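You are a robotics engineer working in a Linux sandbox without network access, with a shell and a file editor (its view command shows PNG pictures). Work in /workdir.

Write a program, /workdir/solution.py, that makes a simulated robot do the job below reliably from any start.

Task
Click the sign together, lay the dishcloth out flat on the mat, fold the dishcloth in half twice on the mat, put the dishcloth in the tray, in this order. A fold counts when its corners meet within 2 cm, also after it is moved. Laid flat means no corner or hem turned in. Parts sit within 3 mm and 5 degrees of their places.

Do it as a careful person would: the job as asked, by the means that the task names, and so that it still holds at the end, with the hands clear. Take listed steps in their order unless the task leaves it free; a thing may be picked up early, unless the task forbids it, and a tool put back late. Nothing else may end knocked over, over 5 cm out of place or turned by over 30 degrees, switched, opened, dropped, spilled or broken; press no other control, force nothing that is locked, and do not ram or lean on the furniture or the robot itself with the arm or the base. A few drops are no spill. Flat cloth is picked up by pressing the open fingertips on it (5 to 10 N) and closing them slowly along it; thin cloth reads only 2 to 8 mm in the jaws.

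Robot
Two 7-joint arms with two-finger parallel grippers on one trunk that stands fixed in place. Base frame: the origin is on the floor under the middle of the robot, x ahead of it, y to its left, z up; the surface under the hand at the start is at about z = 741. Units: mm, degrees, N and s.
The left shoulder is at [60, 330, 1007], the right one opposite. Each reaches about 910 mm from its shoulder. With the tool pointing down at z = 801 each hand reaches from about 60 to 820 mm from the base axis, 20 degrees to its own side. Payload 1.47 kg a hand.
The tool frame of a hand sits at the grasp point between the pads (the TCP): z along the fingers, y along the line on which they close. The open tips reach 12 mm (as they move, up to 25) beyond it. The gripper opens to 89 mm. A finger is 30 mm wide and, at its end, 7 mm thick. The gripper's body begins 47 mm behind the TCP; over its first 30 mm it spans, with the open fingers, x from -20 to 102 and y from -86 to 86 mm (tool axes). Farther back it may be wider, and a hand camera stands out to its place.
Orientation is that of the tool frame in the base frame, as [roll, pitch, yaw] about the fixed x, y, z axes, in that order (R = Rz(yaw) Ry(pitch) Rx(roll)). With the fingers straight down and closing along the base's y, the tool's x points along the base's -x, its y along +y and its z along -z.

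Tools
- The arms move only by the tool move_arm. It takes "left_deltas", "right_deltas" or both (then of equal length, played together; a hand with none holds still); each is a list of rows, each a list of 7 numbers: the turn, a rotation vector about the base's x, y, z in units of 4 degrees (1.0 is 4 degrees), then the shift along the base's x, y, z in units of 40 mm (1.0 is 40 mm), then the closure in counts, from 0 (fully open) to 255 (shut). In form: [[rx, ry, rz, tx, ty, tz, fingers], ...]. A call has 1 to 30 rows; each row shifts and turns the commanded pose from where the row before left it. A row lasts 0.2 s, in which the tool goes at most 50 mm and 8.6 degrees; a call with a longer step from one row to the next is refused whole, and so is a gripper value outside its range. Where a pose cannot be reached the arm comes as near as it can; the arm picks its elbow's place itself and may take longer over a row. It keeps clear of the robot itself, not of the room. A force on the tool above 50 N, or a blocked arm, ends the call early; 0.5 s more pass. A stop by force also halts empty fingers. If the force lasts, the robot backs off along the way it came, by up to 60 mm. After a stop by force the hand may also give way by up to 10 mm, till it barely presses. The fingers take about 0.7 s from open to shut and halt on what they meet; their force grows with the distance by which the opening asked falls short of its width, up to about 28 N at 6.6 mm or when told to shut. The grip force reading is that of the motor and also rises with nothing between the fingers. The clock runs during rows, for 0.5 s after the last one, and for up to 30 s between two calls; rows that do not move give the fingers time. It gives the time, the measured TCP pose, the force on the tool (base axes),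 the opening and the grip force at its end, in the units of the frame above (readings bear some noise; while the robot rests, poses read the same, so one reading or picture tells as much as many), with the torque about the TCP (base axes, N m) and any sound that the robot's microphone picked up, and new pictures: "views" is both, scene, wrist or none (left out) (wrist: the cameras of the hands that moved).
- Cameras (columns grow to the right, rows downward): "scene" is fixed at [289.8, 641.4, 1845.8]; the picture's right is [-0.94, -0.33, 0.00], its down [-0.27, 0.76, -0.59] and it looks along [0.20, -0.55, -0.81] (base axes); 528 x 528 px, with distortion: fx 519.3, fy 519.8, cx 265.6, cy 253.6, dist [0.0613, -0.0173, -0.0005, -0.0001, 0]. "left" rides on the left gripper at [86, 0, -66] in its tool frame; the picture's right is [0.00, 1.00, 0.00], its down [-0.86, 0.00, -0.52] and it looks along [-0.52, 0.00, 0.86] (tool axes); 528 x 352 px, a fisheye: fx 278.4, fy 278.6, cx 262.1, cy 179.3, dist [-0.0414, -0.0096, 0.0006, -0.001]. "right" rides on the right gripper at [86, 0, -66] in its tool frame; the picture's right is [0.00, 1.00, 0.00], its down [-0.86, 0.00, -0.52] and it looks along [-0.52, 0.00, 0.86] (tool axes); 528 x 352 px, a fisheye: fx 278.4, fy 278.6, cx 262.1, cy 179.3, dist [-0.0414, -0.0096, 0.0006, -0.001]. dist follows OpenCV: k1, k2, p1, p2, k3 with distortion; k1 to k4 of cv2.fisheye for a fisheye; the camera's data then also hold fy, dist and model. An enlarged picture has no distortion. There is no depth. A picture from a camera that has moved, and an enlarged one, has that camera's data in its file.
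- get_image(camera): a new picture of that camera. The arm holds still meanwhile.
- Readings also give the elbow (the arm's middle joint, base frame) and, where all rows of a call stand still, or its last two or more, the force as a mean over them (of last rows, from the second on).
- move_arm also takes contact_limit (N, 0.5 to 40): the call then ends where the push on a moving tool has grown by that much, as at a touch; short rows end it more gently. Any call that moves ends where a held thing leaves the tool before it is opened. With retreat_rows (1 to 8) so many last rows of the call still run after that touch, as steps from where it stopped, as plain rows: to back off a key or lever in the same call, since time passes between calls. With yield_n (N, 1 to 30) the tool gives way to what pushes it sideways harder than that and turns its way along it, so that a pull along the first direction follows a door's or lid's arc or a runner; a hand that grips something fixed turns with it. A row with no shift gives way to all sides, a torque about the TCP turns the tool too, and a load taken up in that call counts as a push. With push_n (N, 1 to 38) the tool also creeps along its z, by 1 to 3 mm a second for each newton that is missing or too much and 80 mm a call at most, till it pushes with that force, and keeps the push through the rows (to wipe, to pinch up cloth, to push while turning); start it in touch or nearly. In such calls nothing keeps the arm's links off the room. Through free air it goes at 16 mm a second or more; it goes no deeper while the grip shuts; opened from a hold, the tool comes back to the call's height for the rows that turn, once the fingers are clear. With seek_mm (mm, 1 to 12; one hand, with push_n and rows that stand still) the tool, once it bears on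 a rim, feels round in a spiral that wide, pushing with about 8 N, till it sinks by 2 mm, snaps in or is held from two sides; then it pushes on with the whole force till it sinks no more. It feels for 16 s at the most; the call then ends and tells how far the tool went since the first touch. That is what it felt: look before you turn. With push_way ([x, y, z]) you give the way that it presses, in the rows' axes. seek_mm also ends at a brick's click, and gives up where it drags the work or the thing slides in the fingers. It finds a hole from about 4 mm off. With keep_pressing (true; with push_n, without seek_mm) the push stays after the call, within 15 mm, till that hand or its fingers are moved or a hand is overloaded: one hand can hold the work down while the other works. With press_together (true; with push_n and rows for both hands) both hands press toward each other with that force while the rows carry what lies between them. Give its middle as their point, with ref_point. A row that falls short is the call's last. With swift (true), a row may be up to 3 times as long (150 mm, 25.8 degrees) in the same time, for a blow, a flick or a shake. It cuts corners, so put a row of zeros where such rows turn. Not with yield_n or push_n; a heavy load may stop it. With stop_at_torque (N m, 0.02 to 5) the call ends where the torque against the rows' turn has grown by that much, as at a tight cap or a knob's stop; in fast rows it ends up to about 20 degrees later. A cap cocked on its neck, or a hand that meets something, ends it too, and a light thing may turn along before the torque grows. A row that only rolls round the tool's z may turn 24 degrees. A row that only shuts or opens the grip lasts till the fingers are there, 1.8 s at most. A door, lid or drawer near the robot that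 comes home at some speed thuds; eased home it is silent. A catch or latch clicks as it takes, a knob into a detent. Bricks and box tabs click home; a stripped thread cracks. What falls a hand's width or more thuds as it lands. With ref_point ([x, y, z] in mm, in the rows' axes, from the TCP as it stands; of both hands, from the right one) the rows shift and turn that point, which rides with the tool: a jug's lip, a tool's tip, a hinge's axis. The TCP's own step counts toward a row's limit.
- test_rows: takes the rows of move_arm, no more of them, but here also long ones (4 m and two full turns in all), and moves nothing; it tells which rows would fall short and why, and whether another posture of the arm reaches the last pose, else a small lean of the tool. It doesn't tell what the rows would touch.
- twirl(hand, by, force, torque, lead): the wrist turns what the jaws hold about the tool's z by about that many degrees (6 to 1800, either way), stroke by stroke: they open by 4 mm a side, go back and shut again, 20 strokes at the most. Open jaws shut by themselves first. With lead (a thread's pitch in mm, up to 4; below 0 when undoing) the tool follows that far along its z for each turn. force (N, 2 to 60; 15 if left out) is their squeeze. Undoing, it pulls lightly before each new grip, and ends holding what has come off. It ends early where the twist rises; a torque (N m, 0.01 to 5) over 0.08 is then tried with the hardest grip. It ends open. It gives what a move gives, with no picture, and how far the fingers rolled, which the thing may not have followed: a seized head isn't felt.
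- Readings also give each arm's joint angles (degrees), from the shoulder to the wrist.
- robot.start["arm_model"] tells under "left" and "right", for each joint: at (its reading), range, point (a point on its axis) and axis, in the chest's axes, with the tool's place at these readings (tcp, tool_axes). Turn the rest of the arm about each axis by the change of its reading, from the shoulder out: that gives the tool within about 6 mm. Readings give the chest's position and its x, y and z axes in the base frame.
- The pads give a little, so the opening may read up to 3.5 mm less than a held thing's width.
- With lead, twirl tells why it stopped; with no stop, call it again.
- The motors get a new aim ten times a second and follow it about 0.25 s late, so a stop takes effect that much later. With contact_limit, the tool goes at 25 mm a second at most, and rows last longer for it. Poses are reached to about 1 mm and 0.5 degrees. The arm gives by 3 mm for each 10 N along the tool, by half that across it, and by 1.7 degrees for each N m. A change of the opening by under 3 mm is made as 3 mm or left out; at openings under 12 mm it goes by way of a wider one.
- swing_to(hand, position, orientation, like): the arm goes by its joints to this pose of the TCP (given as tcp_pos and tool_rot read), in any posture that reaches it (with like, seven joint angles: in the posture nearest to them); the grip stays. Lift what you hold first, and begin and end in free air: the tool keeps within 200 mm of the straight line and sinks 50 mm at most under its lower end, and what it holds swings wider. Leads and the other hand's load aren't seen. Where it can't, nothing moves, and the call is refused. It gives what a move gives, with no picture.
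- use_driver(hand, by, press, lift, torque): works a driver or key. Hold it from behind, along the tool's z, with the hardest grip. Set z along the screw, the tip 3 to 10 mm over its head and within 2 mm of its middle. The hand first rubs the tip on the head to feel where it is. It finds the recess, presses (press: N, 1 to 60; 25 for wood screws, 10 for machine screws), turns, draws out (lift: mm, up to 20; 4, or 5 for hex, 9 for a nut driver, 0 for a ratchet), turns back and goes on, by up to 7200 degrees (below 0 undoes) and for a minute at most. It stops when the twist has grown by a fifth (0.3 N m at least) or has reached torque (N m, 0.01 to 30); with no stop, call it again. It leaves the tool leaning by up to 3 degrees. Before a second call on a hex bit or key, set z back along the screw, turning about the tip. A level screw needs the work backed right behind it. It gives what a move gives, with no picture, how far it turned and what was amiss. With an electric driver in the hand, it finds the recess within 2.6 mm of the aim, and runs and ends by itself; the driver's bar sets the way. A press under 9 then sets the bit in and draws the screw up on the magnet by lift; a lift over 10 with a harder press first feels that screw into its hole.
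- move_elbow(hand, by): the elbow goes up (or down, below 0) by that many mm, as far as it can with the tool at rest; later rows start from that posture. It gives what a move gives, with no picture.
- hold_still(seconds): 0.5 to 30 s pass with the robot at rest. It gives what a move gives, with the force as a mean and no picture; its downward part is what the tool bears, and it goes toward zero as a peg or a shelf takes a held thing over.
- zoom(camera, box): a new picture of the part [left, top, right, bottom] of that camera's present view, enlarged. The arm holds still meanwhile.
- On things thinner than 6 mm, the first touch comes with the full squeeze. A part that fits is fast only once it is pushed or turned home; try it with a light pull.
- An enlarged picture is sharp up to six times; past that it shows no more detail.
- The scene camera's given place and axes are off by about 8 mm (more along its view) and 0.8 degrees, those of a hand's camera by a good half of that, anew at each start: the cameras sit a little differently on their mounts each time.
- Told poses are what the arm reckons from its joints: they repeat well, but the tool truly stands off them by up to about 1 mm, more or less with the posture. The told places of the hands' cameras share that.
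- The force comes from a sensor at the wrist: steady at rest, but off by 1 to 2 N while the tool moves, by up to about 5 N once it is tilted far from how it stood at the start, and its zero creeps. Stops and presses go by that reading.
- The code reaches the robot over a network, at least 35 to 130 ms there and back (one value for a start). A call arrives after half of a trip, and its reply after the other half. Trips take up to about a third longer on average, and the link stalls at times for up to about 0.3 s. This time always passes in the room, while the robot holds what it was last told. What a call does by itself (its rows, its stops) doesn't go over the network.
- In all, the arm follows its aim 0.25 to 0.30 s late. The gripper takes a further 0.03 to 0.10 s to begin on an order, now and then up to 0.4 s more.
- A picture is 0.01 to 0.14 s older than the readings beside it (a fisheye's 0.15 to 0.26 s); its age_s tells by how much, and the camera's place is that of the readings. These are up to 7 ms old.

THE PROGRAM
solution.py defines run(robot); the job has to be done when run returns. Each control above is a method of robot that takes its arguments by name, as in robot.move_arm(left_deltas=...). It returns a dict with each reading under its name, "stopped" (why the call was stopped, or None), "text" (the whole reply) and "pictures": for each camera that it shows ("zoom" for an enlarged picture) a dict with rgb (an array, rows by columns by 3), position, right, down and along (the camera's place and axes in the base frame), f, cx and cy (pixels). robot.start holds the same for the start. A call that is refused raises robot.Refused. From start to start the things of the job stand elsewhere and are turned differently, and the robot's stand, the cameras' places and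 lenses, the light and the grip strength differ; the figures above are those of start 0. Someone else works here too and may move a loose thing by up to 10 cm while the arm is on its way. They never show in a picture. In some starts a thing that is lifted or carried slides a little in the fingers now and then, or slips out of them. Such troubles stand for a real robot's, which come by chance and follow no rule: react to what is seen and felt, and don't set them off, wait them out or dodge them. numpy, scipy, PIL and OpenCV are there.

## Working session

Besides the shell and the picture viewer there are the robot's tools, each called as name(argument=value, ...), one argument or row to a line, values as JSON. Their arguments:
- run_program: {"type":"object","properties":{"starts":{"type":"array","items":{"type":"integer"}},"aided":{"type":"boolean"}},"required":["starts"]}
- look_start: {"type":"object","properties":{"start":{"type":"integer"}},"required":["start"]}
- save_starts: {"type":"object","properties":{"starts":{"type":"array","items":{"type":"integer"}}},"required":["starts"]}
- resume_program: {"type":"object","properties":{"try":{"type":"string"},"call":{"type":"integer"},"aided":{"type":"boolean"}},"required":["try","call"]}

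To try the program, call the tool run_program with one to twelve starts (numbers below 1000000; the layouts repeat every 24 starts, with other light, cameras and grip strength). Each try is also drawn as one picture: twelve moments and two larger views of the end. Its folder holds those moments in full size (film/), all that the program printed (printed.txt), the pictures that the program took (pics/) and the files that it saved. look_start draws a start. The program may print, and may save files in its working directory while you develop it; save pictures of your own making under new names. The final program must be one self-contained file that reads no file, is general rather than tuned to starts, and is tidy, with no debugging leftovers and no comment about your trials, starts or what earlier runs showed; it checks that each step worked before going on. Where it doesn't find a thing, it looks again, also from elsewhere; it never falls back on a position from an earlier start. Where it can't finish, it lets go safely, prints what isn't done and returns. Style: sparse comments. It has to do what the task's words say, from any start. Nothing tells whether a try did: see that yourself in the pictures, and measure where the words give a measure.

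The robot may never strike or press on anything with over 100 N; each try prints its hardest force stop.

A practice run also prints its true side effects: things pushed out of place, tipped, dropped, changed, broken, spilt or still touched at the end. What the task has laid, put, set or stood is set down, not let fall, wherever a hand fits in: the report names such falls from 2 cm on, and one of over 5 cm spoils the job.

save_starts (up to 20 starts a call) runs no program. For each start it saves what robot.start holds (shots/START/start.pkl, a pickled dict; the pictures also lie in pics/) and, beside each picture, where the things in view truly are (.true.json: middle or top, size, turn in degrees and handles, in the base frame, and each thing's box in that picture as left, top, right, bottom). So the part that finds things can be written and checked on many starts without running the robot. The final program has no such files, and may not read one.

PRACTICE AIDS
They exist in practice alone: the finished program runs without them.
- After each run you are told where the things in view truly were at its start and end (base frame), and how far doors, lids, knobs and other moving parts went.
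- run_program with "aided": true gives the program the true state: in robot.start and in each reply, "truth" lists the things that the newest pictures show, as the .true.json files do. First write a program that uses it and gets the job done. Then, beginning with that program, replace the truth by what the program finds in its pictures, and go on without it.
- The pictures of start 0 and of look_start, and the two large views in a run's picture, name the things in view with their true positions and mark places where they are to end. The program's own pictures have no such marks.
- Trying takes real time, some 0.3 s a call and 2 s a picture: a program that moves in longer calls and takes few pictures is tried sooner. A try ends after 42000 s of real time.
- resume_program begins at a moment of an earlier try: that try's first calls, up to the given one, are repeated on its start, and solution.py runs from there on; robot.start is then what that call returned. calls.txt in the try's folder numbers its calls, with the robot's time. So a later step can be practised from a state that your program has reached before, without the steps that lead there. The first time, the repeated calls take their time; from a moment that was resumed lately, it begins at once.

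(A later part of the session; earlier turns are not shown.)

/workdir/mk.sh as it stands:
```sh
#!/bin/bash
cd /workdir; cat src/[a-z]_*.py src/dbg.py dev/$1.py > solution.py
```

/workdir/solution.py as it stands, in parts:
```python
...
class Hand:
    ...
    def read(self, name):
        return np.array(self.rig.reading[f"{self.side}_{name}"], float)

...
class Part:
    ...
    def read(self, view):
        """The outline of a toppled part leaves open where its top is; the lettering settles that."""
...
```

```bash
cd /workdir; cat src/f_plan.py; sed -n 1,130p src/d_parts.py
```

```text
# ---------------------------------------------------------------- choosing grips

HOVER = 50.0


def compose(pose, local):
    return pose[0] + pose[1] @ local[0], pose[1] @ local[1]


def opening_for(width):
    return float(np.clip(width + 15, 28, 89))


def effort(hand, grips, poses, part=None):
    """How hard each grip is in each pose, infinite if impossible: as the part is taken, or as the given part is held."""
    cost, free = np.full((len(grips), len(poses)), np.inf), []
    for (i, grip), (j, pose) in itertools.product(enumerate(grips), enumerate(poses)):
        p, R = compose(pose, grip.hold if part else grip.take)
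        if norm(p - 240 * R[:, 2] - hand.chain.shoulder) > 760 or R[2, 2] > -0.1:
            continue
        back = HOVER * (Z if part else grip.back)
        balls = hand.shape(p + np.outer((0, 0.4, 1), back), np.tile(R, (3, 1, 1)), opening_for(grip.width))
        above = balls[0, :, 2] - balls[0, :, 3] - TABLE
        gap = hand.rig.clearance(balls, [part], floor=False).min()
        if gap > 2 and above.min() > -1 and above[balls[0, :, 3] > 8].min() > 5:
            free.append((i, j, p, R, back, max(0, 6 - gap) / 2))
    if free:
        i, j, p, R, back, tight = map(np.array, zip(*free))
        q, strain = hand.chain.postures(p, R)
        strain = np.maximum(strain, hand.chain.solve(p + back, R, q, relax=0)[1])
        clear = hand.rig.clearance(hand.chain.links(q), [part]) > 10
        cost[i, j] = np.where((strain < 25) & clear, strain + tight, np.inf)
    return cost


def best_few(hand, grips, cost, count):
    order = np.argsort(cost)[:min(count, np.isfinite(cost).sum())]
    return hand, [grips[i] for i in order], np.array(cost)[order]


def cheapest(ways, poses, part):
    """For each pose, the (cost, hand, grip) that brings the part there best."""
    best = [(np.inf, None, None)] * len(poses)
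    for hand, grips, cost in ways:
        total = effort(hand, grips, poses, part) + cost[:, None]
        for j in range(len(poses) if grips else 0):
            if total[:, j].min() < best[j][0]:
                best[j] = total[:, j].min(), hand, grips[total[:, j].argmin()]
    return best


def seating(hand, part, grips, seats, count):
    """The few of these grips that bring the part to one of its seats most easily."""
    return best_few(hand, grips, effort(hand, grips, seats, part).min(1) + [grip.drawback for grip in grips], count)


def plan(rig, part, seats, spot):
    """Hand, grip, pose and whether that is a seat or only a step toward one on the spot; None if no hand can take the part."""
    grips, rests = part.grips(), part.rests(spot)
    costs = [effort(hand, grips, [part.pose])[:, 0] + [grip.drawback for grip in grips] for hand in rig.hands]

    def takes(suitable, count):
        return [best_few(hand, grips, np.where(suitable, cost, np.inf), count) for hand, cost in zip(rig.hands, costs)]

    plans = [(*way, pose, True) for way, pose in zip(cheapest(takes([grip.firm for grip in grips], 20), seats, part), seats)]
    if min(way[0] for way in plans) > 9 and rests:
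        finals = [grip for grip in type(part)(*rests[0]).grips() if grip.firm and grip.drawback < 2]
        onward = [seating(hand, part, finals, seats, 4) for hand in rig.hands]
        rise = np.array([rests[0][1][2] @ grip.hold[1] for grip in grips])
        first = cheapest(takes((rise[:, 0] > -0.7) & (rise[:, 2] < -0.45), 8), rests, part)
        for (cost, hand, grip), then, pose in zip(first, cheapest(onward, rests, part), rests):
            plans.append((0.6 * (cost + then[0]) + 5, hand, grip, pose, False))
    if min(way[0] for way in plans) > 25 and rests:
        shifts = part.shifts(spot)
        plans += [(25 + cost, hand, grip, pose, False) for (cost, hand, grip), pose in zip(cheapest(takes(True, 8), shifts, part), shifts)]
    best = min(plans, key=lambda way: way[0])
    return best[1:] if best[0] < 60 else None


def carrying(card, pinched, goal):
    """The track on which a tool, given in the card's frame, lifts the flat card and brings it to the goal."""
    (p, R), spin = card.pose, turn_between(card.R, goal[1])
    high, end = card.centre + Z * 60, Card(*goal).centre
    way = [(card.centre + Z * z, R) for z in (0, 3, 8, 16, 28, 44, 60)]
    way += [(high + (end - high) * t, Rotation.from_rotvec(spin * t, degrees=True).as_matrix() @ R)
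            for t in ease(int(6 + max(norm(spin) / 3, norm(end - high) / 10)))]
    return [compose((centre - R[:, 2] * card.height / 2, R), pinched) for centre, R in way]


def plan_hand_over(rig, card, seats, spot):
    """Stances of the giving and the taking hand, the place where they meet, the new grip and its seat; None if there are none."""
    (p, R), top, goals, pinches, offers = card.pose, bearing(card.R[:, 2]), [], [], []
    for shift, spin in itertools.product((0 * Y, 90 * Y, -90 * Y), range(-180, 180, 30)):
        held_out = turn(heading(top + spin - 90), 20) @ turn(Z, spin) @ R
        goals.append((spot + shift + Z * 85 - held_out[:, 2] * card.height / 2, held_out))
    for spin, tilt in ((0, 14), (0, 25), (180, -14), (180, -25), (0, -12), (180, 12)):
        axes = tool(top + spin, tilt)
        pinches.append((R.T @ (card.centre - p - axes[:, 2] * tip(84) + axes[:, 0] * 15 * np.sign(tilt)), R.T @ axes))
    finals = [grip for grip in Card(0 * Z, np.eye(3)).grips() if np.allclose(grip.take[1], grip.hold[1])]
    for hand in rig.hands:
        for (cost, _, grip), goal in zip(cheapest([seating(hand, card, finals, seats, 12)], goals, card), goals):
            offers += [(cost + norm(turn_between(R, goal[1])) / 40 + norm(goal[0] - p) / 150, hand, grip, goal)] if grip else []
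    for _, taker, grip, goal in sorted(offers, key=lambda offer: offer[0])[:25]:
        takes = stances(taker, [[compose(goal, grip.hold)]], 28, 0, 1, [card])
        gives = stances(taker.other, [carrying(card, pinched, goal) for pinched in pinches], 89, np.array([0, 0, 0, 0, 3, 3]), 9, [card], 1)
        with contextlib.suppress(Failed):
            pair = best_pair([give._replace(bodies=give.bodies[-1:]) for give in gives], takes, 25)
            return *pair, goal, grip, seats[effort(taker, [grip], seats, card)[0].argmin()]
    return None


def pressing_poses(hand, part):
    """Places, orientations and drawbacks with which the nearly shut fingertips can come to bear on the part; a post lies between them."""
    post, body, poses = type(part) is Post, part.pieces()[0], []
    length, spots = bearing(part.R[:, 2 if post else 0]), block((0, 22, -22), (0, 17, -17) if type(part) is Card else (0,), (0,))
    for spin, tilt, roll in itertools.product(range(0, 360, 180 if post else 30), (0, 25, -25, 45, -45, 60), (0, 20, -20, 35, -35, 50, -50)):
        R = tool(length + spin, tilt, roll)
        tips = block((-15, 15), (0,) if post else (-12, 12), (tip(10),)) @ R.T
        touch = np.average(tips, 0, np.exp(-tips[:, 2] / 2)) + post * turn(Z, length + spin) @ (0, 7 * sin(roll), 4 * abs(sin(roll)))
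        awkward = abs(tilt) / 10 + abs(roll) / 6 + 6 * (abs(tilt) > 30 and type(part) is Card)
        poses += [(at(body.mean(0), body[:, 2].max()) + turn(Z, length) @ spot - touch, R, norm(spot) / 10 + awkward)
                  for spot in spots if R[2, 2] < -0.42]
    p, R, cost = map(np.array, zip(*poses))
    for back in (0, 20, 40, 60):
        balls = hand.shape(p + lead(R) * back, R, 10)
        free = (hand.rig.clearance(balls, [part], floor=False) > 1) & ((balls[..., 2] - balls[..., 3])[:, balls[0, :, 3] > 8].min(1) > TABLE + 5)
        p, R, cost = p[free], R[free], cost[free]
        if not len(p):
            return p, R, cost
    few = cost.argsort()[np.unique(np.linspace(0, len(p) - 1, 250).astype(int))]
    few = few[hand.chain.postures(p[few], R[few])[1] < 15]
    return p[few], R[few], cost[few]


def way_out(rig, part, spot):
    """The stance in which the fingertips draw the part to where it lies freer."""
    shifts = np.array([heading(yaw) * length for yaw in range(0, 360, 10) for length in (45, 85, 125)])
    steps = np.linspace(0, shifts, 13).swapaxes(0, 1)
    gaps = rig.clearance(part.balls() + np.pad(steps, ((0, 0), (0, 0), (0, 1)))[:, :, None], [part], floor=False)
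    ends = part.centre + shifts
    merit = np.minimum(gaps[:, -1], 70) - norm(ends - spot) / 4 - sum(np.maximum(0, 60 - norm(ends - place)) for place in rig.dragged)
    possible = (gaps.min(1) > np.minimum(gaps[:, 0], 6) - 1.5) & ((ends[:, :2] > rig.low + 60) & (ends[:, :2] < rig.high - 60)).all(1)
    starts = {hand: pressing_poses(hand, part) for hand in rig.hands}
    for margin, i in itertools.product((7, 1), sorted(np.flatnonzero(possible), key=lambda i: -merit[i])[:40]):
        choices = []
        for hand, (places, tools, cost) in starts.items():
            fit = (np.abs(tools[:, 2, 1]) < 0.4) | (np.abs(tools[:, :, 1] @ unit(shifts[i])) < 0.2) | (type(part) is not Post)
            for step in steps[i, ::-3]:
                balls = hand.shape(places[fit] + step, tools[fit], 10)
                balls[..., 3] += (margin - 1) * (balls[..., 3] > 8)
                fit[fit] = rig.clearance(balls, [part], floor=False) > 1
            few = np.flatnonzero(fit)[:25]
            tracks = [[(p + step, R) for step in steps[i]] for p, R in zip(places[few], tools[few])]
            choices += stances(hand, tracks, 10, cost[few], 7, [part], 1) if tracks else []
        if choices:
            rig.dragged += [part.centre, ends[i]]
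            return easiest(choices)
    raise Failed(f"no hand can get at the {part.name}")


# ---------------------------------------------------------------- the parts of the sign

def tint(weights):
    """A likeness made of weighted sums of the logarithms of red, green and blue."""
    return lambda view: np.log(cv2.GaussianBlur(view.rgb, (0, 0), 0.7) + 4) @ np.float32(weights)


def gleam(view):
    """Steel differs from the ground in hue and is lighter than its own shadow; its highlights are cut off."""
    light = tint((0.4, 0.3, 0.3))(view)
    ground = np.log(cv2.medianBlur(np.uint8(view.rgb @ (0.4, 0.3, 0.3)), 151) + 4.0)
    return np.dstack([HUE(view), 0.95 * np.minimum(light - ground, 0.12)])


Grip = collections.namedtuple("Grip", "take hold width firm drawback back", defaults=[Z])
WARM, RED, YELLOW, DARK = map(tint, ((1, 0, -1), (1, -1, 0), (0, 1, -1), (1, 0, -1.7)))
SOOTY = tint(((1, 3.5), (0, -3.5), (-1.7, 0)))
HUE = tint(np.kron(((1.5, 0.75), (0, -1.5), (-1.5, 0.75)), (1, -1)))
ANY = tint(np.kron(((0.3, 1, 0.5), (0.3, 0, -1), (0.3, -1, 0.5)), (1, -1)))


class Part:
    """Its own x runs along it and its z points up in the finished sign; the origin is in the middle of its underside."""

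    solid, handles, spins = [], [], (0, 180)
    travel, resists, takes, slack, leeway = 11, 6, 37, 0, (2.2, 2.5, 3, 6)
    shade, levels, core, lies, raised, facing = "black", (0.4,), 1, [(np.eye(3), 0)], 0, 0
    lettering = ()

    def __init__(self, p, R):
        self.holder, self.host, self.local = None, None, (np.array(p, float), R)
        self.confirmed, self.touches_cloth, self.fallen, self.fumbled, self.missed = False, False, False, 0, 0

    @property
    def pose(self):
        carrier = self.holder or self.host
        return self.local if carrier is None else (carrier.p + carrier.R @ self.local[0], carrier.R @ self.local[1])

    def place(self, p, R, holder=None, host=None):
        self.holder, self.host = holder, host
        carrier = holder or host
        self.local = (p, R) if carrier is None else (carrier.R.T @ (p - carrier.p), carrier.R.T @ R)

    p = property(lambda self: self.pose[0])
    R = property(lambda self: self.pose[1])
    height = property(lambda self: max(piece[:, 2].max() for piece in self.solid))
    centre = property(lambda self: self.p + self.R[:, 2] * self.height / 2)
    crown = height
    upright = property(lambda self: self.R[2, 2] > 0.8)
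    name = property(lambda self: type(self).__name__.lower())

    def stands_on(self, other):
        return self is other or (self.host is not None and self.host.stands_on(other))

    def sits_in(self, p, R):
        """Whether a push from above is all that it needs to take on this upright pose."""
        return (np.abs([*((self.p - p) @ R), np.degrees(np.arccos(min(1, self.R[2, 2])))]) < self.leeway).all()

    def pieces(self):
        return placed(self.solid, *self.pose)

    def boxes(self):
        return boxed(self.solid, *self.pose)

    def balls(self):
        balls = np.vstack([balls_in(piece.min(0) - 1, piece.max(0) + 1, 6) for piece in self.solid])
        return np.c_[balls[:, :3] @ self.local[1].T + self.local[0], balls[:, 3]]

    def marrow(self):
        """Points well inside it, in its own frame and about its centre."""
        boxes = boxed(self.solid, -Z * self.height / 2, np.eye(3))
        return np.vstack([Box(box.centre, box.R, np.maximum(1.4 * box.half, 2 * box.half - 5)).lattice()[::5] for box in boxes])

    def look(self):
        """The pieces whose outline shows in a picture, and the likeness that shows it."""
        return self.solid, DARK

    def guesses(self):
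        """The poses that a rough sighting leaves open."""
        return [(self.p + shift * np.cross(Z, self.R[:, 0]), self.R) for shift in (0, 5, -5)]

    def read(self, view):
        """The outline of a toppled part leaves open where its top is; the lettering settles that."""
        side = unit(view.origin - self.centre) @ self.R[:, 1]
        if self.lettering and self.R[2, 2] < 0.95 and abs(side) > 0.4:
            band = block(range(-18, 19), (np.sign(side) * self.solid[0][:, 1].max(),), self.lettering)
            bands = np.array([band, band * (1, 1, -1) + Z * self.height])
            lettered, blank = sample(self.look()[1](view), view.project(bands @ self.R.T + self.p)).std(1)
            if lettered < blank:
                self.place(2 * self.centre - self.p, self.R @ turn(Y, 180))

    def rests(self, spot):
        """Poses in which it can be put aside."""
        return [(spot, turn(Z, yaw)) for yaw in range(0, 360, 30)]

    def shifts(self, spot):
        """Poses in which a toppled part lies with its top toward the robot, so that a hand can stand it up."""
        spins = [turn(Z, yaw - bearing(self.R[:, 2])) for yaw in range(135, 226, 15) if abs(self.R[2, 2]) < 0.5]
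        return [(at(spot, self.centre[2] + 1) + spin @ (self.p - self.centre), spin @ self.R) for spin in spins]

    def stances(self):
        """The orientations that it may take on as the fingers close, each with its drawback."""
        return [(self.R, 0.0)]

    def leans(self):
        return range(-60, 61, 10)

    def grips(self):
        p, R = self.pose
        floor = min(piece[:, 2].min() for piece in self.pieces())
        grips = []
        for (middle, size, firm), (stance, drawback), axis in itertools.product(self.handles, self.stances(), range(3)):
            width = size[axis]
            if abs(stance[2, axis]) > 0.75 or width > 80:
                continue
            for y, lean in itertools.product((stance[:, axis], -stance[:, axis]), self.leans()):
                z = turn(y, lean) @ unit(y * y[2] - Z)
                axes = np.stack([np.cross(y, z), y, z], 1)
                tips = p + stance @ middle + 10 * z
                lowest = tips[2] - 15 * abs(axes[2, 0]) - (width / 2 + 12) * abs(y[2])
                tcp = tips + Z * max(0, floor + 1.3 - lowest) - tip(width) * z
                reaching_under = self.name == "post" and not self.upright and abs(lean) > 40
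                awkward = drawback + (width > 40) + 2 * (not firm) + (lean / 45) ** 2 * (self.name != "post") + 12 * reaching_under
                grips.append(Grip((R.T @ (tcp - p), R.T @ axes), (stance.T @ (tcp - p), stance.T @ axes),
                                  width, firm and width < 40, awkward, -z if reaching_under else Z))
        return grips
```

```bash
cd /workdir; ./mk.sh e70; python3 -c "import ast;ast.parse(open('solution.py').read())"; rm -rf tmp/src_157; cp -r src tmp/src_157; cat tmp/c5.py
```

```text
import sys,glob,numpy as np
for r in sys.argv[1:]:
  for d in sorted(glob.glob('/workdir/runs/%s_start*'%r)):
    try: L=[l.split()[1:] for l in open(d+'/log.txt')]
    except OSError: continue
    g=lambda k,n=None:[w for w in L if w and w[0]==k and (n is None or len(w)==n)]
    def t(f):
        try: return f()
        except (IndexError,ValueError,SyntaxError): return '-'
    F=lambda a:str(a).replace(' ','')
    lay=lambda k:[w for w in g(k,3) if w[2][0]=='y'][-1]
    Q=[w for w in g('quarter') if 'SPREAD' in w]; T=[w for w in g('tray') if 'SPREAD' in w]
    print(d.split('start')[-1],t(lambda:g('CFG')[0][1].replace('=','')),t(lambda:''.join(g('pinch')[-1][1:])),t(lambda:''.join([w for w in g('strip') if 'yaw' in w][-1][-2:])),t(lambda:g('far')[-1][1][0]),'p'+t(lambda:g('top')[-1][1]),'sc',' '.join('%.0f/%.0f'%(float(w[1]),float(w[2])) for w in g('scoop')),
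      'O',t(lambda:F(eval(lay('open')[1])[2])),'drag',t(lambda:int(lay('brushed')[2][1:])-int(lay('open')[2][1:])),'Q',t(lambda:F(eval(Q[0][-3])[1:])),t(lambda:Q[0][-1]),'>',t(lambda:Q[-1][-3]),t(lambda:Q[-1][-1]),'T',t(lambda:T[-1][-3]),t(lambda:T[-1][-1]),t(lambda:T[-1][1]))
```

run_program(
  starts=[146,148,156,163,164,165,166,167,168,169,170,171],
  aided=true,
)

```text
start 146: the program ran to its end; ended at 1378 s after 894 calls; force stops 0; side effects: none; picture: runs/157_start146/film.png
truly, at the start (base frame, mm): card frame middle [746.0, -218.0, 768.0], turned 42.0 degrees; offer card middle [724.0, 163.0, 778.0], turned -62.0 degrees; header clip middle [749.0, 254.0, 755.0], turned -138.0 degrees; sign post middle [667.0, -189.0, 749.0], turned -68.0 degrees; dishcloth middle [449.0, 237.0, 739.0], its own corners [[273.0, 397.0, 711.0], [276.0, 119.0, 690.0], [634.0, 90.0, 742.0], [655.0, 361.0, 741.0]], 95% lying open; mat top [490.0, -100.0, 741.0], turned -90.0 degrees; show tray top [610.0, -449.0, 744.0], turned -94.0 degrees; tray middle [610.0, -449.0, 771.0], turned -94.0 degrees
truly, at the end (base frame, mm): card frame middle [715.0, 1.0, 842.0], turned 90.0 degrees; offer card middle [715.0, 1.0, 860.0], turned -90.0 degrees; header clip middle [714.0, 1.0, 895.0], turned -90.0 degrees; sign post middle [715.0, -32.0, 790.0], turned -6.0 degrees; sign post middle [715.0, 32.0, 790.0], turned -89.0 degrees; dishcloth middle [536.0, -436.0, 751.0], its own corners [[589.0, -344.0, 760.0], [579.0, -336.0, 761.0], [595.0, -336.0, 761.0], [596.0, -339.0, 755.0]], 26% lying open; mat top [490.0, -100.0, 741.0], turned -90.0 degrees; show tray top [610.0, -449.0, 744.0], turned -94.0 degrees; tray middle [610.0, -449.0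, 771.0], turned -94.0 degrees
Trying again: the foot has been moved.
Trying again: the foot has been moved.
Trying again: the clip is not in its place.
Done.

start 148: the program ran to its end; ended at 962 s after 591 calls; force stops 0; side effects: none; picture: runs/157_start148/film.png
truly, at the start (base frame, mm): card frame middle [619.0, -209.0, 769.0], turned 18.0 degrees; offer card middle [644.0, 78.0, 778.0], turned -92.0 degrees; header clip middle [706.0, 148.0, 755.0], turned 96.0 degrees; sign post middle [659.0, -328.0, 749.0], turned 115.0 degrees; sign post middle [742.0, -320.0, 749.0], turned -153.0 degrees; dishcloth middle [402.0, 270.0, 739.0], its own corners [[249.0, 472.0, 741.0], [223.0, 204.0, 671.0], [547.0, 77.0, 742.0], [631.0, 345.0, 741.0]], 100% lying open; mat top [440.0, -150.0, 741.0], turned -90.0 degrees; show tray top [490.0, -585.0, 744.0], turned -92.0 degrees; card block middle [642.0, 78.0, 750.0], turned -92.0 degrees; sign foot middle [665.0, -50.0, 752.0], turned -90.0 degrees; tray middle [490.0, -585.0, 771.0], turned -92.0 degrees; leaflet middle [859.0, 28.0, 873.0], turned -92.0 degrees
truly, at the end (base frame, mm): card frame middle [664.0, -50.0, 842.0], turned 91.0 degrees; offer card middle [664.0, -49.0, 860.0], turned -89.0 degrees; header clip middle [663.0, -47.0, 895.0], turned 91.0 degrees; sign post middle [664.0, -82.0, 790.0], turned -151.0 degrees; sign post middle [663.0, -18.0, 790.0], turned -150.0 degrees; dishcloth middle [429.0, -570.0, 750.0], its own corners [[499.0, -476.0, 760.0], [492.0, -475.0, 759.0], [489.0, -476.0, 756.0], [492.0, -480.0, 748.0]], 27% lying open; mat top [440.0, -150.0, 741.0], turned -90.0 degrees; show tray top [490.0, -585.0, 744.0], turned -92.0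 degrees; tray middle [490.0, -585.0, 771.0], turned -92.0 degrees
Done.

start 156: the program ran to its end; ended at 1050 s after 668 calls; force stops 0; side effects: none; picture: runs/157_start156/film.png
truly, at the start (base frame, mm): card frame middle [670.0, -179.0, 768.0], turned 164.0 degrees; offer card middle [667.0, 197.0, 778.0], turned -78.0 degrees; header clip middle [578.0, 326.0, 755.0], turned 92.0 degrees; sign post middle [657.0, -271.0, 749.0], turned -3.0 degrees; sign post middle [686.0, -101.0, 749.0], turned -130.0 degrees; dishcloth middle [389.0, 295.0, 738.0], its own corners [[229.0, 465.0, 707.0], [228.0, 188.0, 672.0], [565.0, 133.0, 742.0], [595.0, 389.0, 745.0]], 91% lying open; mat top [440.0, -50.0, 741.0], turned -90.0 degrees; show tray top [509.0, -455.0, 744.0], turned -94.0 degrees; card block middle [665.0, 196.0, 750.0], turned -78.0 degrees; tray middle [509.0, -455.0, 771.0], turned -94.0 degrees
truly, at the end (base frame, mm): card frame middle [665.0, 49.0, 842.0], turned -91.0 degrees; offer card middle [666.0, 49.0, 860.0], turned -91.0 degrees; header clip middle [666.0, 50.0, 895.0], turned 89.0 degrees; sign post middle [665.0, 17.0, 790.0], turned -128.0 degrees; sign post middle [665.0, 81.0, 790.0], turned -143.0 degrees; dishcloth middle [438.0, -437.0, 751.0], its own corners [[509.0, -356.0, 765.0], [506.0, -348.0, 756.0], [511.0, -346.0, 755.0], [510.0, -349.0, 750.0]], 26% lying open; mat top [440.0, -50.0, 741.0], turned -90.0 degrees; show tray top [509.0, -455.0, 744.0], turned -94.0 degrees; tray middle [509.0, -455.0, 771.0], turned -94.0 degrees
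Done.

start 163: the program ran to its end; ended at 874 s after 572 calls; force stops 0; side effects: none; picture: runs/157_start163/film.png
truly, at the start (base frame, mm): card frame middle [669.0, -75.0, 768.0], turned -85.0 degrees; offer card middle [709.0, 313.0, 778.0], turned -87.0 degrees; header clip middle [718.0, 443.0, 755.0], turned -23.0 degrees; sign post middle [704.0, 47.0, 749.0], turned 46.0 degrees; sign post middle [780.0, -97.0, 749.0], turned -25.0 degrees; dishcloth middle [473.0, 459.0, 740.0], its own corners [[259.0, 562.0, 708.0], [298.0, 286.0, 741.0], [694.0, 361.0, 741.0], [638.0, 637.0, 741.0]], 100% lying open; mat top [490.0, 50.0, 741.0], turned -90.0 degrees; show tray top [551.0, -321.0, 744.0], turned -99.0 degrees; tray middle [551.0, -321.0, 771.0], turned -99.0 degrees; sign foot middle [715.0, 150.0, 752.0], turned -90.0 degrees
truly, at the end (base frame, mm): card frame middle [714.0, 150.0, 842.0], turned -91.0 degrees; offer card middle [713.0, 151.0, 860.0], turned -91.0 degrees; header clip middle [713.0, 151.0, 895.0], turned -91.0 degrees; sign post middle [715.0, 182.0, 790.0], turned 177.0 degrees; sign post middle [714.0, 118.0, 790.0], turned -122.0 degrees; dishcloth middle [477.0, -297.0, 751.0], its own corners [[542.0, -207.0, 766.0], [540.0, -208.0, 762.0], [542.0, -207.0, 761.0], [545.0, -210.0, 756.0]], 25% lying open; mat top [490.0, 50.0, 741.0], turned -90.0 degrees; show tray top [551.0, -321.0, 744.0], turned -99.0 degrees; tray middle [551.0, -321.0, 771.0], turned -99.0 degrees
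Trying again: the right arm was stopped: stopped (right hand): the held thing left the tool; the commanded pose is now the measured one.
Trying again: the post slipped out of the fingers.
Trying again: the left arm was stopped: stopped (left hand): the held thing left the tool; the commanded pose is now the measured one.
Trying again: the post slipped out of the fingers.
Done.

start 164: the program ran to its end; ended at 955 s after 617 calls; force stops 0; side effects: none; picture: runs/157_start164/film.png
truly, at the start (base frame, mm): card frame middle [681.0, -186.0, 768.0], turned -6.0 degrees; offer card middle [641.0, 204.0, 778.0], turned -94.0 degrees; header clip middle [622.0, 385.0, 755.0], turned 91.0 degrees; sign post middle [790.0, -134.0, 749.0], turned 11.0 degrees; sign post middle [663.0, -80.0, 749.0], turned 113.0 degrees; dishcloth middle [410.0, 331.0, 740.0], its own corners [[216.0, 466.0, 708.0], [216.0, 185.0, 727.0], [615.0, 202.0, 741.0], [599.0, 483.0, 741.0]], 100% lying open; mat top [440.0, -50.0, 741.0], turned -90.0 degrees; show tray top [522.0, -482.0, 744.0], turned -93.0 degrees; sign foot middle [665.0, 50.0, 752.0], turned -90.0 degrees; card block middle [639.0, 204.0, 750.0], turned -94.0 degrees; tray middle [522.0, -482.0, 771.0], turned -93.0 degrees
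truly, at the end (base frame, mm): card frame middle [665.0, 50.0, 842.0], turned 90.0 degrees; offer card middle [665.0, 50.0, 860.0], turned -89.0 degrees; header clip middle [666.0, 51.0, 895.0], turned -90.0 degrees; sign post middle [665.0, 18.0, 790.0], turned 160.0 degrees; sign post middle [665.0, 82.0, 790.0], turned -150.0 degrees; dishcloth middle [447.0, -469.0, 751.0], its own corners [[515.0, -378.0, 761.0], [512.0, -375.0, 750.0], [519.0, -377.0, 748.0], [520.0, -383.0, 745.0]], 25% lying open; mat top [440.0, -50.0, 741.0], turned -90.0 degrees; show tray top [522.0, -482.0, 744.0], turned -93.0 degrees; tray middle [522.0, -482.0, 771.0], turned -93.0 degrees
Trying again: the foot has been moved.
Done.

start 165: the program ran to its end; ended at 881 s after 556 calls; force stops 0; side effects: none; picture: runs/157_start165/film.png
truly, at the start (base frame, mm): card frame middle [787.0, -276.0, 768.0], turned 92.0 degrees; offer card middle [685.0, 183.0, 778.0], turned -116.0 degrees; header clip middle [790.0, 311.0, 755.0], turned -82.0 degrees; sign post middle [626.0, -139.0, 749.0], turned 47.0 degrees; sign post middle [629.0, -279.0, 749.0], turned -42.0 degrees; dishcloth middle [414.0, 388.0, 740.0], its own corners [[208.0, 456.0, 683.0], [266.0, 192.0, 741.0], [646.0, 324.0, 741.0], [550.0, 588.0, 741.0]], 100% lying open; mat top [440.0, -50.0, 741.0], turned -90.0 degrees; show tray top [554.0, -489.0, 744.0], turned -91.0 degrees; card block middle [683.0, 184.0, 750.0], turned -116.0 degrees; sign foot middle [665.0, 50.0, 752.0], turned -90.0 degrees
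truly, at the end (base frame, mm): card frame middle [664.0, 50.0, 842.0], turned 90.0 degrees; offer card middle [664.0, 49.0, 860.0], turned 90.0 degrees; header clip middle [665.0, 49.0, 895.0], turned -90.0 degrees; sign post middle [664.0, 82.0, 790.0], turned -138.0 degrees; sign post middle [664.0, 18.0, 790.0], turned -165.0 degrees; dishcloth middle [482.0, -476.0, 751.0], its own corners [[544.0, -381.0, 761.0], [537.0, -380.0, 759.0], [540.0, -378.0, 759.0], [542.0, -380.0, 754.0]], 27% lying open; mat top [440.0, -50.0, 741.0], turned -90.0 degrees; show tray top [554.0, -489.0, 744.0], turned -91.0 degrees; tray middle [554.0, -489.0, 771.0], turned -91.0 degrees
Done.

start 166: the program ran to its end; ended at 850 s after 541 calls; force stops 0; side effects: none; picture: runs/157_start166/film.png
truly, at the start (base frame, mm): card frame middle [702.0, -204.0, 768.0], turned -170.0 degrees; offer card middle [639.0, 301.0, 778.0], turned -62.0 degrees; header clip middle [679.0, 409.0, 755.0], turned 107.0 degrees; sign post middle [761.0, -99.0, 749.0], turned -139.0 degrees; sign post middle [645.0, -81.0, 749.0], turned -127.0 degrees; dishcloth middle [405.0, 338.0, 739.0], its own corners [[227.0, 515.0, 731.0], [223.0, 237.0, 686.0], [576.0, 168.0, 742.0], [620.0, 446.0, 741.0]], 100% lying open; mat top [440.0, 0.0, 741.0], turned -90.0 degrees; show tray top [540.0, -423.0, 744.0], turned -98.0 degrees; tray middle [540.0, -423.0, 771.0], turned -98.0 degrees; stock carton middle [870.0, -520.0, 795.0], turned -90.0 degrees
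truly, at the end (base frame, mm): card frame middle [665.0, 99.0, 842.0], turned -90.0 degrees; offer card middle [664.0, 99.0, 860.0], turned -90.0 degrees; header clip middle [663.0, 99.0, 895.0], turned 90.0 degrees; sign post middle [665.0, 132.0, 790.0], turned -141.0 degrees; sign post middle [665.0, 68.0, 790.0], turned -150.0 degrees; dishcloth middle [468.0, -400.0, 750.0], its own corners [[530.0, -311.0, 766.0], [525.0, -307.0, 765.0], [530.0, -307.0, 764.0], [531.0, -310.0, 759.0]], 27% lying open; mat top [440.0, 0.0, 741.0], turned -90.0 degrees; show tray top [540.0, -423.0, 744.0], turned -98.0 degrees; tray middle [540.0, -423.0, 771.0], turned -98.0 degrees
Done.

start 167: the program ran to its end; ended at 988 s after 614 calls; force stops 0; side effects: none; picture: runs/157_start167/film.png
truly, at the start (base frame, mm): card frame middle [769.0, -265.0, 768.0], turned -172.0 degrees; offer card middle [757.0, 193.0, 778.0], turned -61.0 degrees; header clip middle [639.0, 404.0, 755.0], turned -21.0 degrees; sign post middle [698.0, -104.0, 749.0], turned 169.0 degrees; sign post middle [768.0, 85.0, 749.0], turned 62.0 degrees; dishcloth middle [460.0, 263.0, 740.0], its own corners [[267.0, 393.0, 703.0], [269.0, 112.0, 731.0], [666.0, 141.0, 741.0], [634.0, 399.0, 772.0]], 100% lying open; mat top [490.0, -50.0, 741.0], turned -90.0 degrees; show tray top [537.0, -486.0, 744.0], turned -103.0 degrees; tray middle [537.0, -486.0, 771.0], turned -103.0 degrees; sign foot middle [715.0, 50.0, 752.0], turned -90.0 degrees; card block middle [756.0, 192.0, 750.0], turned -61.0 degrees
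truly, at the end (base frame, mm): card frame middle [713.0, 49.0, 842.0], turned -91.0 degrees; offer card middle [714.0, 50.0, 860.0], turned -91.0 degrees; header clip middle [714.0, 49.0, 895.0], turned -91.0 degrees; sign post middle [714.0, 81.0, 790.0], turned -155.0 degrees; sign post middle [713.0, 17.0, 790.0], turned -160.0 degrees; dishcloth middle [467.0, -457.0, 750.0], its own corners [[539.0, -373.0, 766.0], [537.0, -374.0, 761.0], [544.0, -373.0, 763.0], [545.0, -376.0, 757.0]], 26% lying open; mat top [490.0, -50.0, 741.0], turned -90.0 degrees; show tray top [537.0, -486.0, 744.0], turned -103.0 degrees; tray middle [537.0, -486.0, 771.0], turned -103.0 degrees
Done.

start 168: the program ran to its end; ended at 1155 s after 801 calls; force stops 0; side effects: none; picture: runs/157_start168/film.png
truly, at the start (base frame, mm): card frame middle [678.0, -317.0, 769.0], turned -164.0 degrees; offer card middle [693.0, 149.0, 778.0], turned -87.0 degrees; header clip middle [689.0, 272.0, 755.0], turned 82.0 degrees; sign post middle [685.0, -209.0, 749.0], turned 176.0 degrees; sign post middle [670.0, -111.0, 749.0], turned 98.0 degrees; dishcloth middle [458.0, 253.0, 739.0], its own corners [[316.0, 462.0, 741.0], [273.0, 199.0, 674.0], [592.0, 52.0, 742.0], [691.0, 315.0, 741.0]], 100% lying open; mat top [490.0, -100.0, 741.0], turned -90.0 degrees; show tray top [545.0, -543.0, 744.0], turned -80.0 degrees; sign foot middle [715.0, 0.0, 752.0], turned -90.0 degrees; tray middle [545.0, -543.0, 771.0], turned -80.0 degrees; leaflet middle [909.0, 17.0, 873.0], turned -90.0 degrees
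truly, at the end (base frame, mm): card frame middle [715.0, -2.0, 842.0], turned -91.0 degrees; offer card middle [550.0, -57.0, 771.0], turned 119.0 degrees; header clip middle [551.0, -58.0, 806.0], turned -60.0 degrees; sign post middle [715.0, 31.0, 790.0], turned -149.0 degrees; sign post middle [715.0, -33.0, 790.0], turned 143.0 degrees; dishcloth middle [386.0, 251.0, 725.0], its own corners [[279.0, 461.0, 685.0], [281.0, 199.0, 586.0], [506.0, 51.0, 742.0], [606.0, 314.0, 741.0]], 79% lying open; mat top [490.0, -100.0, 741.0], turned -90.0 degrees; show tray top [545.0, -543.0, 744.0], turned -80.0 degrees; tray middle [545.0, -543.0, 771.0], turned -80.0 degrees
Trying again: the right hand did not arrive: stopped in row 5 (right hand): the held thing left the tool; the commanded pose is now the measured one.
Trying again: the post slipped out of the fingers.
Trying again: the clip does not go in.
Stopped: the clip was not found.
Not done: clicking the sign together; laying the cloth out; folding the cloth; putting the cloth in the tray.

start 169: the program ran to its end; ended at 971 s after 609 calls; force stops 0; side effects: none; picture: runs/157_start169/film.png
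truly, at the start (base frame, mm): card frame middle [697.0, -111.0, 769.0], turned 155.0 degrees; offer card middle [720.0, 269.0, 778.0], turned -76.0 degrees; header clip middle [720.0, 394.0, 755.0], turned -136.0 degrees; sign post middle [685.0, 221.0, 750.0], turned -93.0 degrees; sign post middle [765.0, 160.0, 749.0], turned -97.0 degrees; dishcloth middle [477.0, 346.0, 741.0], its own corners [[274.0, 496.0, 736.0], [271.0, 214.0, 738.0], [672.0, 204.0, 741.0], [676.0, 479.0, 741.0]], 100% lying open; mat top [490.0, 0.0, 741.0], turned -90.0 degrees; show tray top [533.0, -393.0, 744.0], turned -91.0 degrees; tray middle [533.0, -393.0, 771.0], turned -91.0 degrees
truly, at the end (base frame, mm): card frame middle [714.0, 102.0, 842.0], turned 90.0 degrees; offer card middle [713.0, 102.0, 860.0], turned -90.0 degrees; header clip middle [712.0, 102.0, 895.0], turned 90.0 degrees; sign post middle [714.0, 69.0, 790.0], turned -155.0 degrees; sign post middle [713.0, 133.0, 790.0], turned 157.0 degrees; dishcloth middle [481.0, -377.0, 751.0], its own corners [[544.0, -285.0, 761.0], [541.0, -283.0, 761.0], [545.0, -282.0, 760.0], [546.0, -286.0, 752.0]], 26% lying open; mat top [490.0, 0.0, 741.0], turned -90.0 degrees; show tray top [533.0, -393.0, 744.0], turned -91.0 degrees; tray middle [533.0, -393.0, 771.0], turned -91.0 degrees
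Done.

start 170: the program ran to its end; ended at 717 s after 447 calls; force stops 0; side effects: none; picture: runs/157_start170/film.png
truly, at the start (base frame, mm): card frame middle [746.0, -218.0, 768.0], turned 42.0 degrees; offer card middle [724.0, 163.0, 778.0], turned -62.0 degrees; header clip middle [749.0, 254.0, 755.0], turned -138.0 degrees; sign post middle [621.0, 190.0, 749.0], turned 124.0 degrees; sign post middle [667.0, -189.0, 749.0], turned -68.0 degrees; dishcloth middle [449.0, 237.0, 739.0], its own corners [[273.0, 397.0, 711.0], [276.0, 119.0, 690.0], [634.0, 90.0, 742.0], [655.0, 361.0, 741.0]], 95% lying open; mat top [490.0, -100.0, 741.0], turned -90.0 degrees; show tray top [610.0, -449.0, 744.0], turned -94.0 degrees; card block middle [723.0, 162.0, 750.0], turned -62.0 degrees; sign foot middle [715.0, 0.0, 752.0], turned -90.0 degrees
truly, at the end (base frame, mm): card frame middle [746.0, -218.0, 768.0], turned 42.0 degrees; offer card middle [724.0, 163.0, 778.0], turned -62.0 degrees; header clip middle [749.0, 254.0, 755.0], turned -138.0 degrees; sign post middle [715.0, 33.0, 790.0], turned -128.0 degrees; sign post middle [558.0, -306.0, 750.0], turned 67.0 degrees; dishcloth middle [384.0, 237.0, 721.0], its own corners [[293.0, 394.0, 624.0], [283.0, 118.0, 605.0], [550.0, 83.0, 742.0], [571.0, 364.0, 741.0]], 75% lying open; mat top [490.0, -100.0, 741.0], turned -90.0 degrees; show tray top [610.0, -449.0, 744.0], turned -94.0 degrees; tray middle [610.0, -449.0, 771.0], turned -94.0 degrees
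Trying again: the right arm was stopped: stopped (right hand): the held thing left the tool; the commanded pose is now the measured one.
Trying again: the post slipped out of the fingers.
Trying again: the left arm was stopped: stopped (left hand): the held thing left the tool; the commanded pose is now the measured one.
Trying again: the post slipped out of the fingers.
Stopped: the post was not found.
Not done: clicking the sign together; laying the cloth out; folding the cloth; putting the cloth in the tray.

start 171: the program ran to its end; ended at 912 s after 571 calls; force stops 0; side effects: none; picture: runs/157_start171/film.png
truly, at the start (base frame, mm): card frame middle [620.0, -316.0, 769.0], turned -156.0 degrees; offer card middle [679.0, 107.0, 778.0], turned -88.0 degrees; header clip middle [637.0, 122.0, 755.0], turned -90.0 degrees; sign post middle [657.0, -143.0, 749.0], turned 165.0 degrees; sign post middle [663.0, -226.0, 749.0], turned -94.0 degrees; dishcloth middle [408.0, 213.0, 740.0], its own corners [[218.0, 345.0, 702.0], [217.0, 64.0, 725.0], [614.0, 88.0, 741.0], [593.0, 368.0, 741.0]], 100% lying open; mat top [440.0, -150.0, 741.0], turned -90.0 degrees; show tray top [544.0, -545.0, 744.0], turned -101.0 degrees; tray middle [544.0, -545.0, 771.0], turned -101.0 degrees; sign foot middle [665.0, -50.0, 752.0], turned -90.0 degrees; leaflet middle [838.0, -18.0, 873.0], turned -98.0 degrees; card block middle [677.0, 107.0, 750.0], turned -88.0 degrees
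truly, at the end (base frame, mm): card frame middle [665.0, -50.0, 842.0], turned -91.0 degrees; offer card middle [665.0, -49.0, 860.0], turned -91.0 degrees; header clip middle [664.0, -51.0, 895.0], turned 89.0 degrees; sign post middle [665.0, -83.0, 790.0], turned -150.0 degrees; sign post middle [665.0, -19.0, 790.0], turned -150.0 degrees; dishcloth middle [472.0, -516.0, 751.0], its own corners [[534.0, -429.0, 769.0], [531.0, -430.0, 765.0], [536.0, -428.0, 765.0], [538.0, -429.0, 763.0]], 26% lying open; mat top [440.0, -150.0, 741.0], turned -90.0 degrees; show tray top [544.0, -545.0, 744.0], turned -101.0 degrees; tray middle [544.0, -545.0, 771.0], turned -101.0 degrees
Done.
```

```bash
cd /workdir; python3 tmp/c5.py 157; grep -h STOP runs/157_*/log.txt | grep -v blocked | cut -c1-300; echo; cut -c1-170 runs/157_start168/log.txt | sed -n '/PLAN clip/,$p' | head -120
```

```text
146 - [2.4,4.8] [0,-2][3,-4] r p55 sc 8/6 4/3 O [16,-17,17] drag 21 Q [[17,2,7],[18,-8,16]] 25 > [[1,-1,-2],[17,3,2],[18,-5,11]] 21 T [[-1,-3,-6],[16,2,0],[7,-7,-1]] 18 m0.88
148 - [3.2,2.3] [1,-2][3,-5] r p2 sc 8/5 4/4 O [5,-2,14] drag 1 Q [[2,5,0],[6,12,7]] 17 > [[1,-1,-2],[3,5,0],[-1,6,7]] 12 T [[-3,-4,-8],[-3,1,3],[-10,0,4]] 14 m0.92
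156 - [2.5,2.5] [4,-2][3,-4] r p6 sc 7/6 4/4 O [8,-13,17] drag 2 Q [[5,2,1],[10,4,11]] 15 > [[4,-2,-2],[5,2,0],[5,2,10]] 13 T [[1,-3,-5],[5,-2,1],[2,-10,10]] 17 m0.88
163 - [2.4,2.8] [-2,-4][5,-7] l p48 sc 8/6 3/3 O [8,-4,13] drag 14 Q [[3,-3,2],[6,-2,10]] 14 > [[-2,-4,-1],[3,-3,2],[5,-2,9]] 12 T [[-3,-3,-5],[2,-1,1],[0,0,5]] 11 m0.88
164 - [2.4,2.4] [1,-2][4,-5] r p1 sc 6/6 3/3 O [12,-13,17] drag 0 Q [[9,1,1],[12,0,11]] 17 > [[1,-2,-2],[8,1,1],[10,-1,10]] 15 T [[-1,-6,-3],[7,2,2],[4,-1,13]] 17 m0.86
165 - [2.8,4.1] [-3,-4][4,-10] r p0 sc 8/6 3/3 O [6,-10,16] drag 1 Q [[2,-4,2],[8,6,9]] 18 > [[-2,-4,-1],[1,-4,2],[-1,1,8]] 10 T [[-2,-2,-5],[3,-2,0],[-4,-3,2]] 7 m0.87
166 - [2.4,4.5] [0,-5][5,-8] r p0 sc 7/6 4/4 O [8,-13,16] drag 1 Q [[2,-4,2],[11,4,11]] 18 > [[1,-5,-1],[2,-4,2],[3,-2,11]] 13 T [[-1,-3,-5],[5,0,1],[0,-4,2]] 9 m0.89
167 - [4.9,2.3] [1,-3][4,-4] r p1 sc 8/7 4/4 O [10,-11,13] drag 1 Q [[6,-3,1],[10,3,10]] 17 > [[1,-3,-2],[6,-2,1],[6,1,9]] 13 T [[-1,-3,-6],[7,-2,-2],[5,-1,3]] 11 m0.88
168 - - - - p- sc  O - drag - Q - - > - - T - - -
169 - [2.4,2.4] [1,-6][4,-6] l p19 sc 9/7 6/3 O [10,-5,12] drag 24 Q [[3,-3,2],[9,-3,11]] 15 > [[1,-6,-1],[3,-2,2],[8,-3,9]] 13 T [[-1,-4,-8],[4,-1,1],[1,-3,1]] 11 m0.85
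170 - - - - p- sc  O - drag - Q - - > - - T - - -
171 - [3.1,2.8] [-2,-1][1,-6] r p26 sc 7/6 4/4 O [9,-7,17] drag 3 Q [[6,3,2],[11,10,9]] 19 > [[-2,-2,-1],[5,2,2],[3,3,9]] 12 T [[-2,-1,-2],[5,-2,0],[2,-1,4]] 7 m0.88

#367 PLAN clip left True
#371   meas m99 clip sup 0.99 [689.1 271.5 754.6] d [-0.1 -0.1 -0.3] [ 0.  -0.  -0.2]
#385   meas m100 clip sup 0.93 [716.8   0.7 948.6] d [0.7 1.1 0.3] [ 0.2 -0.1 -0.1]
#387   meas m102 foot sup 0.80 [715.6   0.1 753.7] d [-0.4  0.2  0.8] [ 0.  -0.  -0.3]
#389   meas m104 card sup 0.99 [716.1  -0.  860.2] d [ 0.3  0.  -2.1] [-0.1  0.4 -0. ]
#389   meas m106 clip sup 1.00 [716.8   0.7 948.6] d [-0. -0.  0.] [0. 0. 0.]
#389   meas m107 foot sup 0.89 [715.6   0.1 753.7] d [0. 0. 0.] [ 0.  0. -0.]
#394 clip 0 0 left [ 0.51  0.49 12.16] [-0.1  0.3  0.9]
#395       [-0.3  0.1 -0.1] [0.1 0.3 2.7]  
#396       [-0.5  0.3 -0.3] [0.2 0.  4.5]  
#397       [-0.2  0.3 -0.3] [0.  0.  6.7]  
#398   pushed [ 0.31  0.89 11.96] [-0.3  0.1  2.6]
#401 clip 0 1 left [-0.69  0.39 10.46] [0.  0.7 0.7]
#402       [-0.5  0.1  0. ] [ 0.4 -0.4  2.9]  
#403       [-0.5  0.1  0. ] [ 0.3 -0.3  5. ]  
#404       [-0.3  0.1  0. ] [ 0.1 -0.1  7. ]  
#405   pushed [-0.79  0.49 10.46] [-0.3  0.   1.2]
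#408 clip 0 -1 left [ 1.61 -0.61 10.36] [-0.5  0.5  0.7]
#409       [-0.5  0.1  0. ] [ 0.2 -0.9  3. ]  
#410       [0. 0. 0.] [-0.4  0.2  5.4]  
#411       [-0.2  0.1  0. ] [-0.4  0.   7.2]  
#412   pushed [ 1.11 -0.61 10.36] [-0.5  0.5  1.1]
#414 clip 1.3 0 left [ 0.41  1.69 10.36] [-0.2  0.5  0.9]
#415       [-0.7  0.   0. ] [0.3 0.2 3.2]  
#416       [-0.9  0.1  0. ] [ 0.4 -0.4  5.1]  
#417       [-0.7  0.1 -0.1] [ 0.2 -0.2  7.2]  
#418   pushed [-0.49  1.69 10.36] [-0.3  0.1  1. ]
#421 clip -1.3 0 left [ 0.31 -0.81 10.46] [-0.1  1.1  0.5]
#422       [ 0.  -0.1 -0.1] [0.  0.  2.5]  
#423       [-0.5  0.1 -0.2] [ 0.1 -0.2  4.7]  
#424       [-0.6  0.1 -0.3] [ 0.1 -0.2  6.7]  
#425   pushed [-0.59 -1.01 10.36] [0.2 2.  1.3]
#428 clip 0 2 left [-1.19  0.69 10.16] [-0.2  0.5  0.5]
#429       [-0.8  0.1  0.1] [0.4 0.4 2.7]  
#430       [-0.3  0.2  0. ] [0.  0.6 4.8]  
#431       [-1.   0.4  0. ] [0.6 0.1 7.1]  
#432   pushed [-2.39  0.89 10.26] [0.1 0.2 0.8]
#435 clip 0 -2 left [ 3.01 -0.11 10.46] [-0.3  0.   0.6]
#436       [-0.8  0.1 -0.1] [-0.4 -0.2  3.6]  
#437       [-0.5  0.2 -0.1] [-0.3  0.3  5.5]  
#438       [-0.8  0.2 -0.1] [-0.6 -0.2  7.7]  
#439   pushed [ 1.41 -0.01 10.26] [-0.3  0.2  1. ]
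#442 clip 0 3.1 left [-2.29  0.39 10.26] [0.2 0.3 1. ]
#443       [-1.3  0.2  0. ] [ 0.7 -0.3  2.8]  
#444       [ 0.1  0.3 -0.3] [ 0.6 -0.7  4.6]  
#445       [ 0.2  0.4 -0.7] [ 0.8 -0.2  6.4]  
#446   pushed [-2.99  0.19  9.96] [0.4 0.9 2.3]
#449 clip 0 -3.1 left [ 3.51 -0.51 10.16] [-0.3  0.5  0.6]
#450       [-0.7 -0.1 -0.1] [-0.2 -0.3  3.1]  
#451       [-0.3 -0.1  0. ] [-0.4 -0.2  5.2]  
#452       [-0.6  0.  -0.1] [-0.8 -0.6  7. ]  
#453   pushed [ 2.41 -0.61 10.06] [-0.5  0.2  0.7]
#456 clip 0 4.2 left [-3.29 -0.31 10.06] [0.  0.9 0.5]
#457       [-0.4  0.2  0.1] [ 0.5 -0.3  2.9]  
#458       [-0.7  0.3  0.1] [ 0.7 -0.2  4.7]  
#459       [-0.6  0.4 -0.2] [ 0.7 -0.1  6.5]  
#460   pushed [-4.19  0.09 10.16] [0.2 0.3 0.7]
#463 clip 0 -4.2 left [ 4.71 -0.41 10.26] [-0.5  0.7  0.6]
#464       [-0.8  0.  -0.2] [-0.3  0.1  2.8]  
#465       [-1.3  0.1 -0.2] [-0.4  0.2  4.5]  
#466       [-1.1  0.2 -0.2] [-0.4 -0.4  6.6]  
#467   pushed [ 3.41 -0.21 10.16] [-0.7  0.9  1.2]
#467 FAILED the clip does not go in < click_in mount build_sign do_sign run
#477  rec m111 foot False [0.63 0.26 0.59] [716.   0. 754.]
#483  rec m114 foot False [0.62 0.53 0.47] [716.   0. 754.]
#487  rec m117 foot False [0.59 0.51 0.45] [716.   0. 754.]
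#501  rec m120 foot False [0.58 0.53 0.42] [716.   0. 754.]
#507 near cloth foot 200.0 False
#507  rec m123 foot True [0.64 0.67 0.16] [716.  -1. 753.]
#513 near cloth clip 200.0 False
#513  rec m129 clip True [0.53 0.25 0.22 0.8  0.67 0.8 ] [ 515. -182.  746.]
#513 PLAN clip right False
#517   meas m129 clip sup 0.89 [ 513.2 -179.4  746.2] d [-1.7  2.9  0.3] [0.  0.  1.1]
#533 near cloth clip 68.0 False
#533  rec m136 clip True [0.21 0.23 0.24 0.75 0.82 0.74] [419.   6. 746.]
#533 PLAN clip right False
#537   meas m136 clip sup 0.81 [417.6   2.2 746.1] d [-1.4 -3.5  0.2] [-0.  -0.  -1.4]
#554 near cloth clip 200.0 False
#554  rec m143 clip True [0.49 0.41 0.57 0.84 0.83 0.84] [ 438. -132.  746.]
#554 PLAN clip right False
#558   meas m143 clip sup 1.00 [ 440.7 -132.9  746.2] d [ 2.2 -1.1  0.3] [ 0.  -0.  -0.5]
#564 FAILED swing_to was refused: it found no way there; nothing moved < call _logged swing swing go
#576  rec m150 clip False [0.27 0.47 0.32 0.21 0.2  0.13] [ 550. -228.  756.]
#580  rec m156 clip False [0.25 0.34 0.26 0.18 0.2  0.11] [ 550. -228.  756.]
#584 near cloth clip 200.0 False
#584  rec m162 clip True [0.5  0.48 0.27 0.74 0.65 0.66] [ 499. -267.  746.]
#584 PLAN clip right False
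#591   meas m162 clip sup 1.00 [ 499.2 -265.2  746. ] d [0.6 1.6 0.1] [ 0.  -0.  -1.4]
#608 near cloth clip 146.0 False
#608  rec m169 clip True [0.56 0.19 0.55 0.59 0.64 0.62] [549. -89. 746.]
#608 PLAN clip right False
#612   meas m169 clip sup 1.00 [548.5 -88.8 746. ] d [-0.4  0.2  0.1] [ 0.   0.  -0.2]
#628 near cloth clip 200.0 False
#628  rec m176 clip True [0.53 0.54 0.45 0.65 0.65 0.68] [ 479. -196.  746.]
#628 PLAN clip right False
#632   meas m176 clip sup 1.00 [ 475.2 -196.8  746.6] d [-3.6 -1.   0.6] [-0.   0.  -0.4]
#649 near cloth clip 125.0 False
#649  rec m183 clip True [0.54 0.38 0.43 0.93 0.94 0.87] [505. -75. 746.]
#649 PLAN clip right False
#653   meas m183 clip sup 1.00 [505.9 -74.  746. ] d [0.4 1.2 0.1] [ 0.  -0.  -0.7]
#670 near cloth clip 200.0 False
#670  rec m190 clip True [0.51 0.52 0.3  0.66 0.65 0.65] [ 478. -194.  746.]
#670 PLAN clip right False
#674   meas m190 clip sup 1.00 [ 475.5 -194.7  746.5] d [-2.8 -0.5  0.6] [-0.   0.  -2.2]
#691  rec m197 clip False [0.43 0.42 0.43 0.1  0.35 0.35] [550. -58. 756.]
#695  rec m203 clip False [0.43 0.43 0.43 0.07 0.09 0.08] [550. -58. 756.]
#699  rec m209 clip False [0.43 0.43 0.43 0.11 0.35 0.35] [550. -58. 756.]
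#724  rec m215 clip False [0.5  0.5  0.41 0.14 0.35 0.42] [536. -58. 755.]
#728  rec m221 clip False [0.54 0.55 0.31 0.16 0.35 0.41] [536. -58. 755.]
#732  rec m227 clip False [0.52 0.51 0.55 0.11 0.35 0.42] [536. -58. 755.]
#758  rec m233 clip False [0.35 0.58 0.31 0.09 0.35 0.42] [546. -68. 755.]
#762  rec m239 clip False [0.34 0.58 0.31 0.1  0.35 0.42] [546. -68. 755.]
#766  rec m245 clip False [0.56 0.55 0.39 0.09 0.35 0.42] [546. -68. 755.]
#790  rec m251 clip False [0.43 0.42 0.43 0.09 0.35 0.35] [548. -50. 755.]
#794  rec m257 clip False [0.43 0.31 0.43 0.11 0.35 0.35] [548. -50. 755.]
#798  rec m263 clip False [0.43 0.43 0.42 0.1  0.35 0.35] [548. -50. 755.]
```

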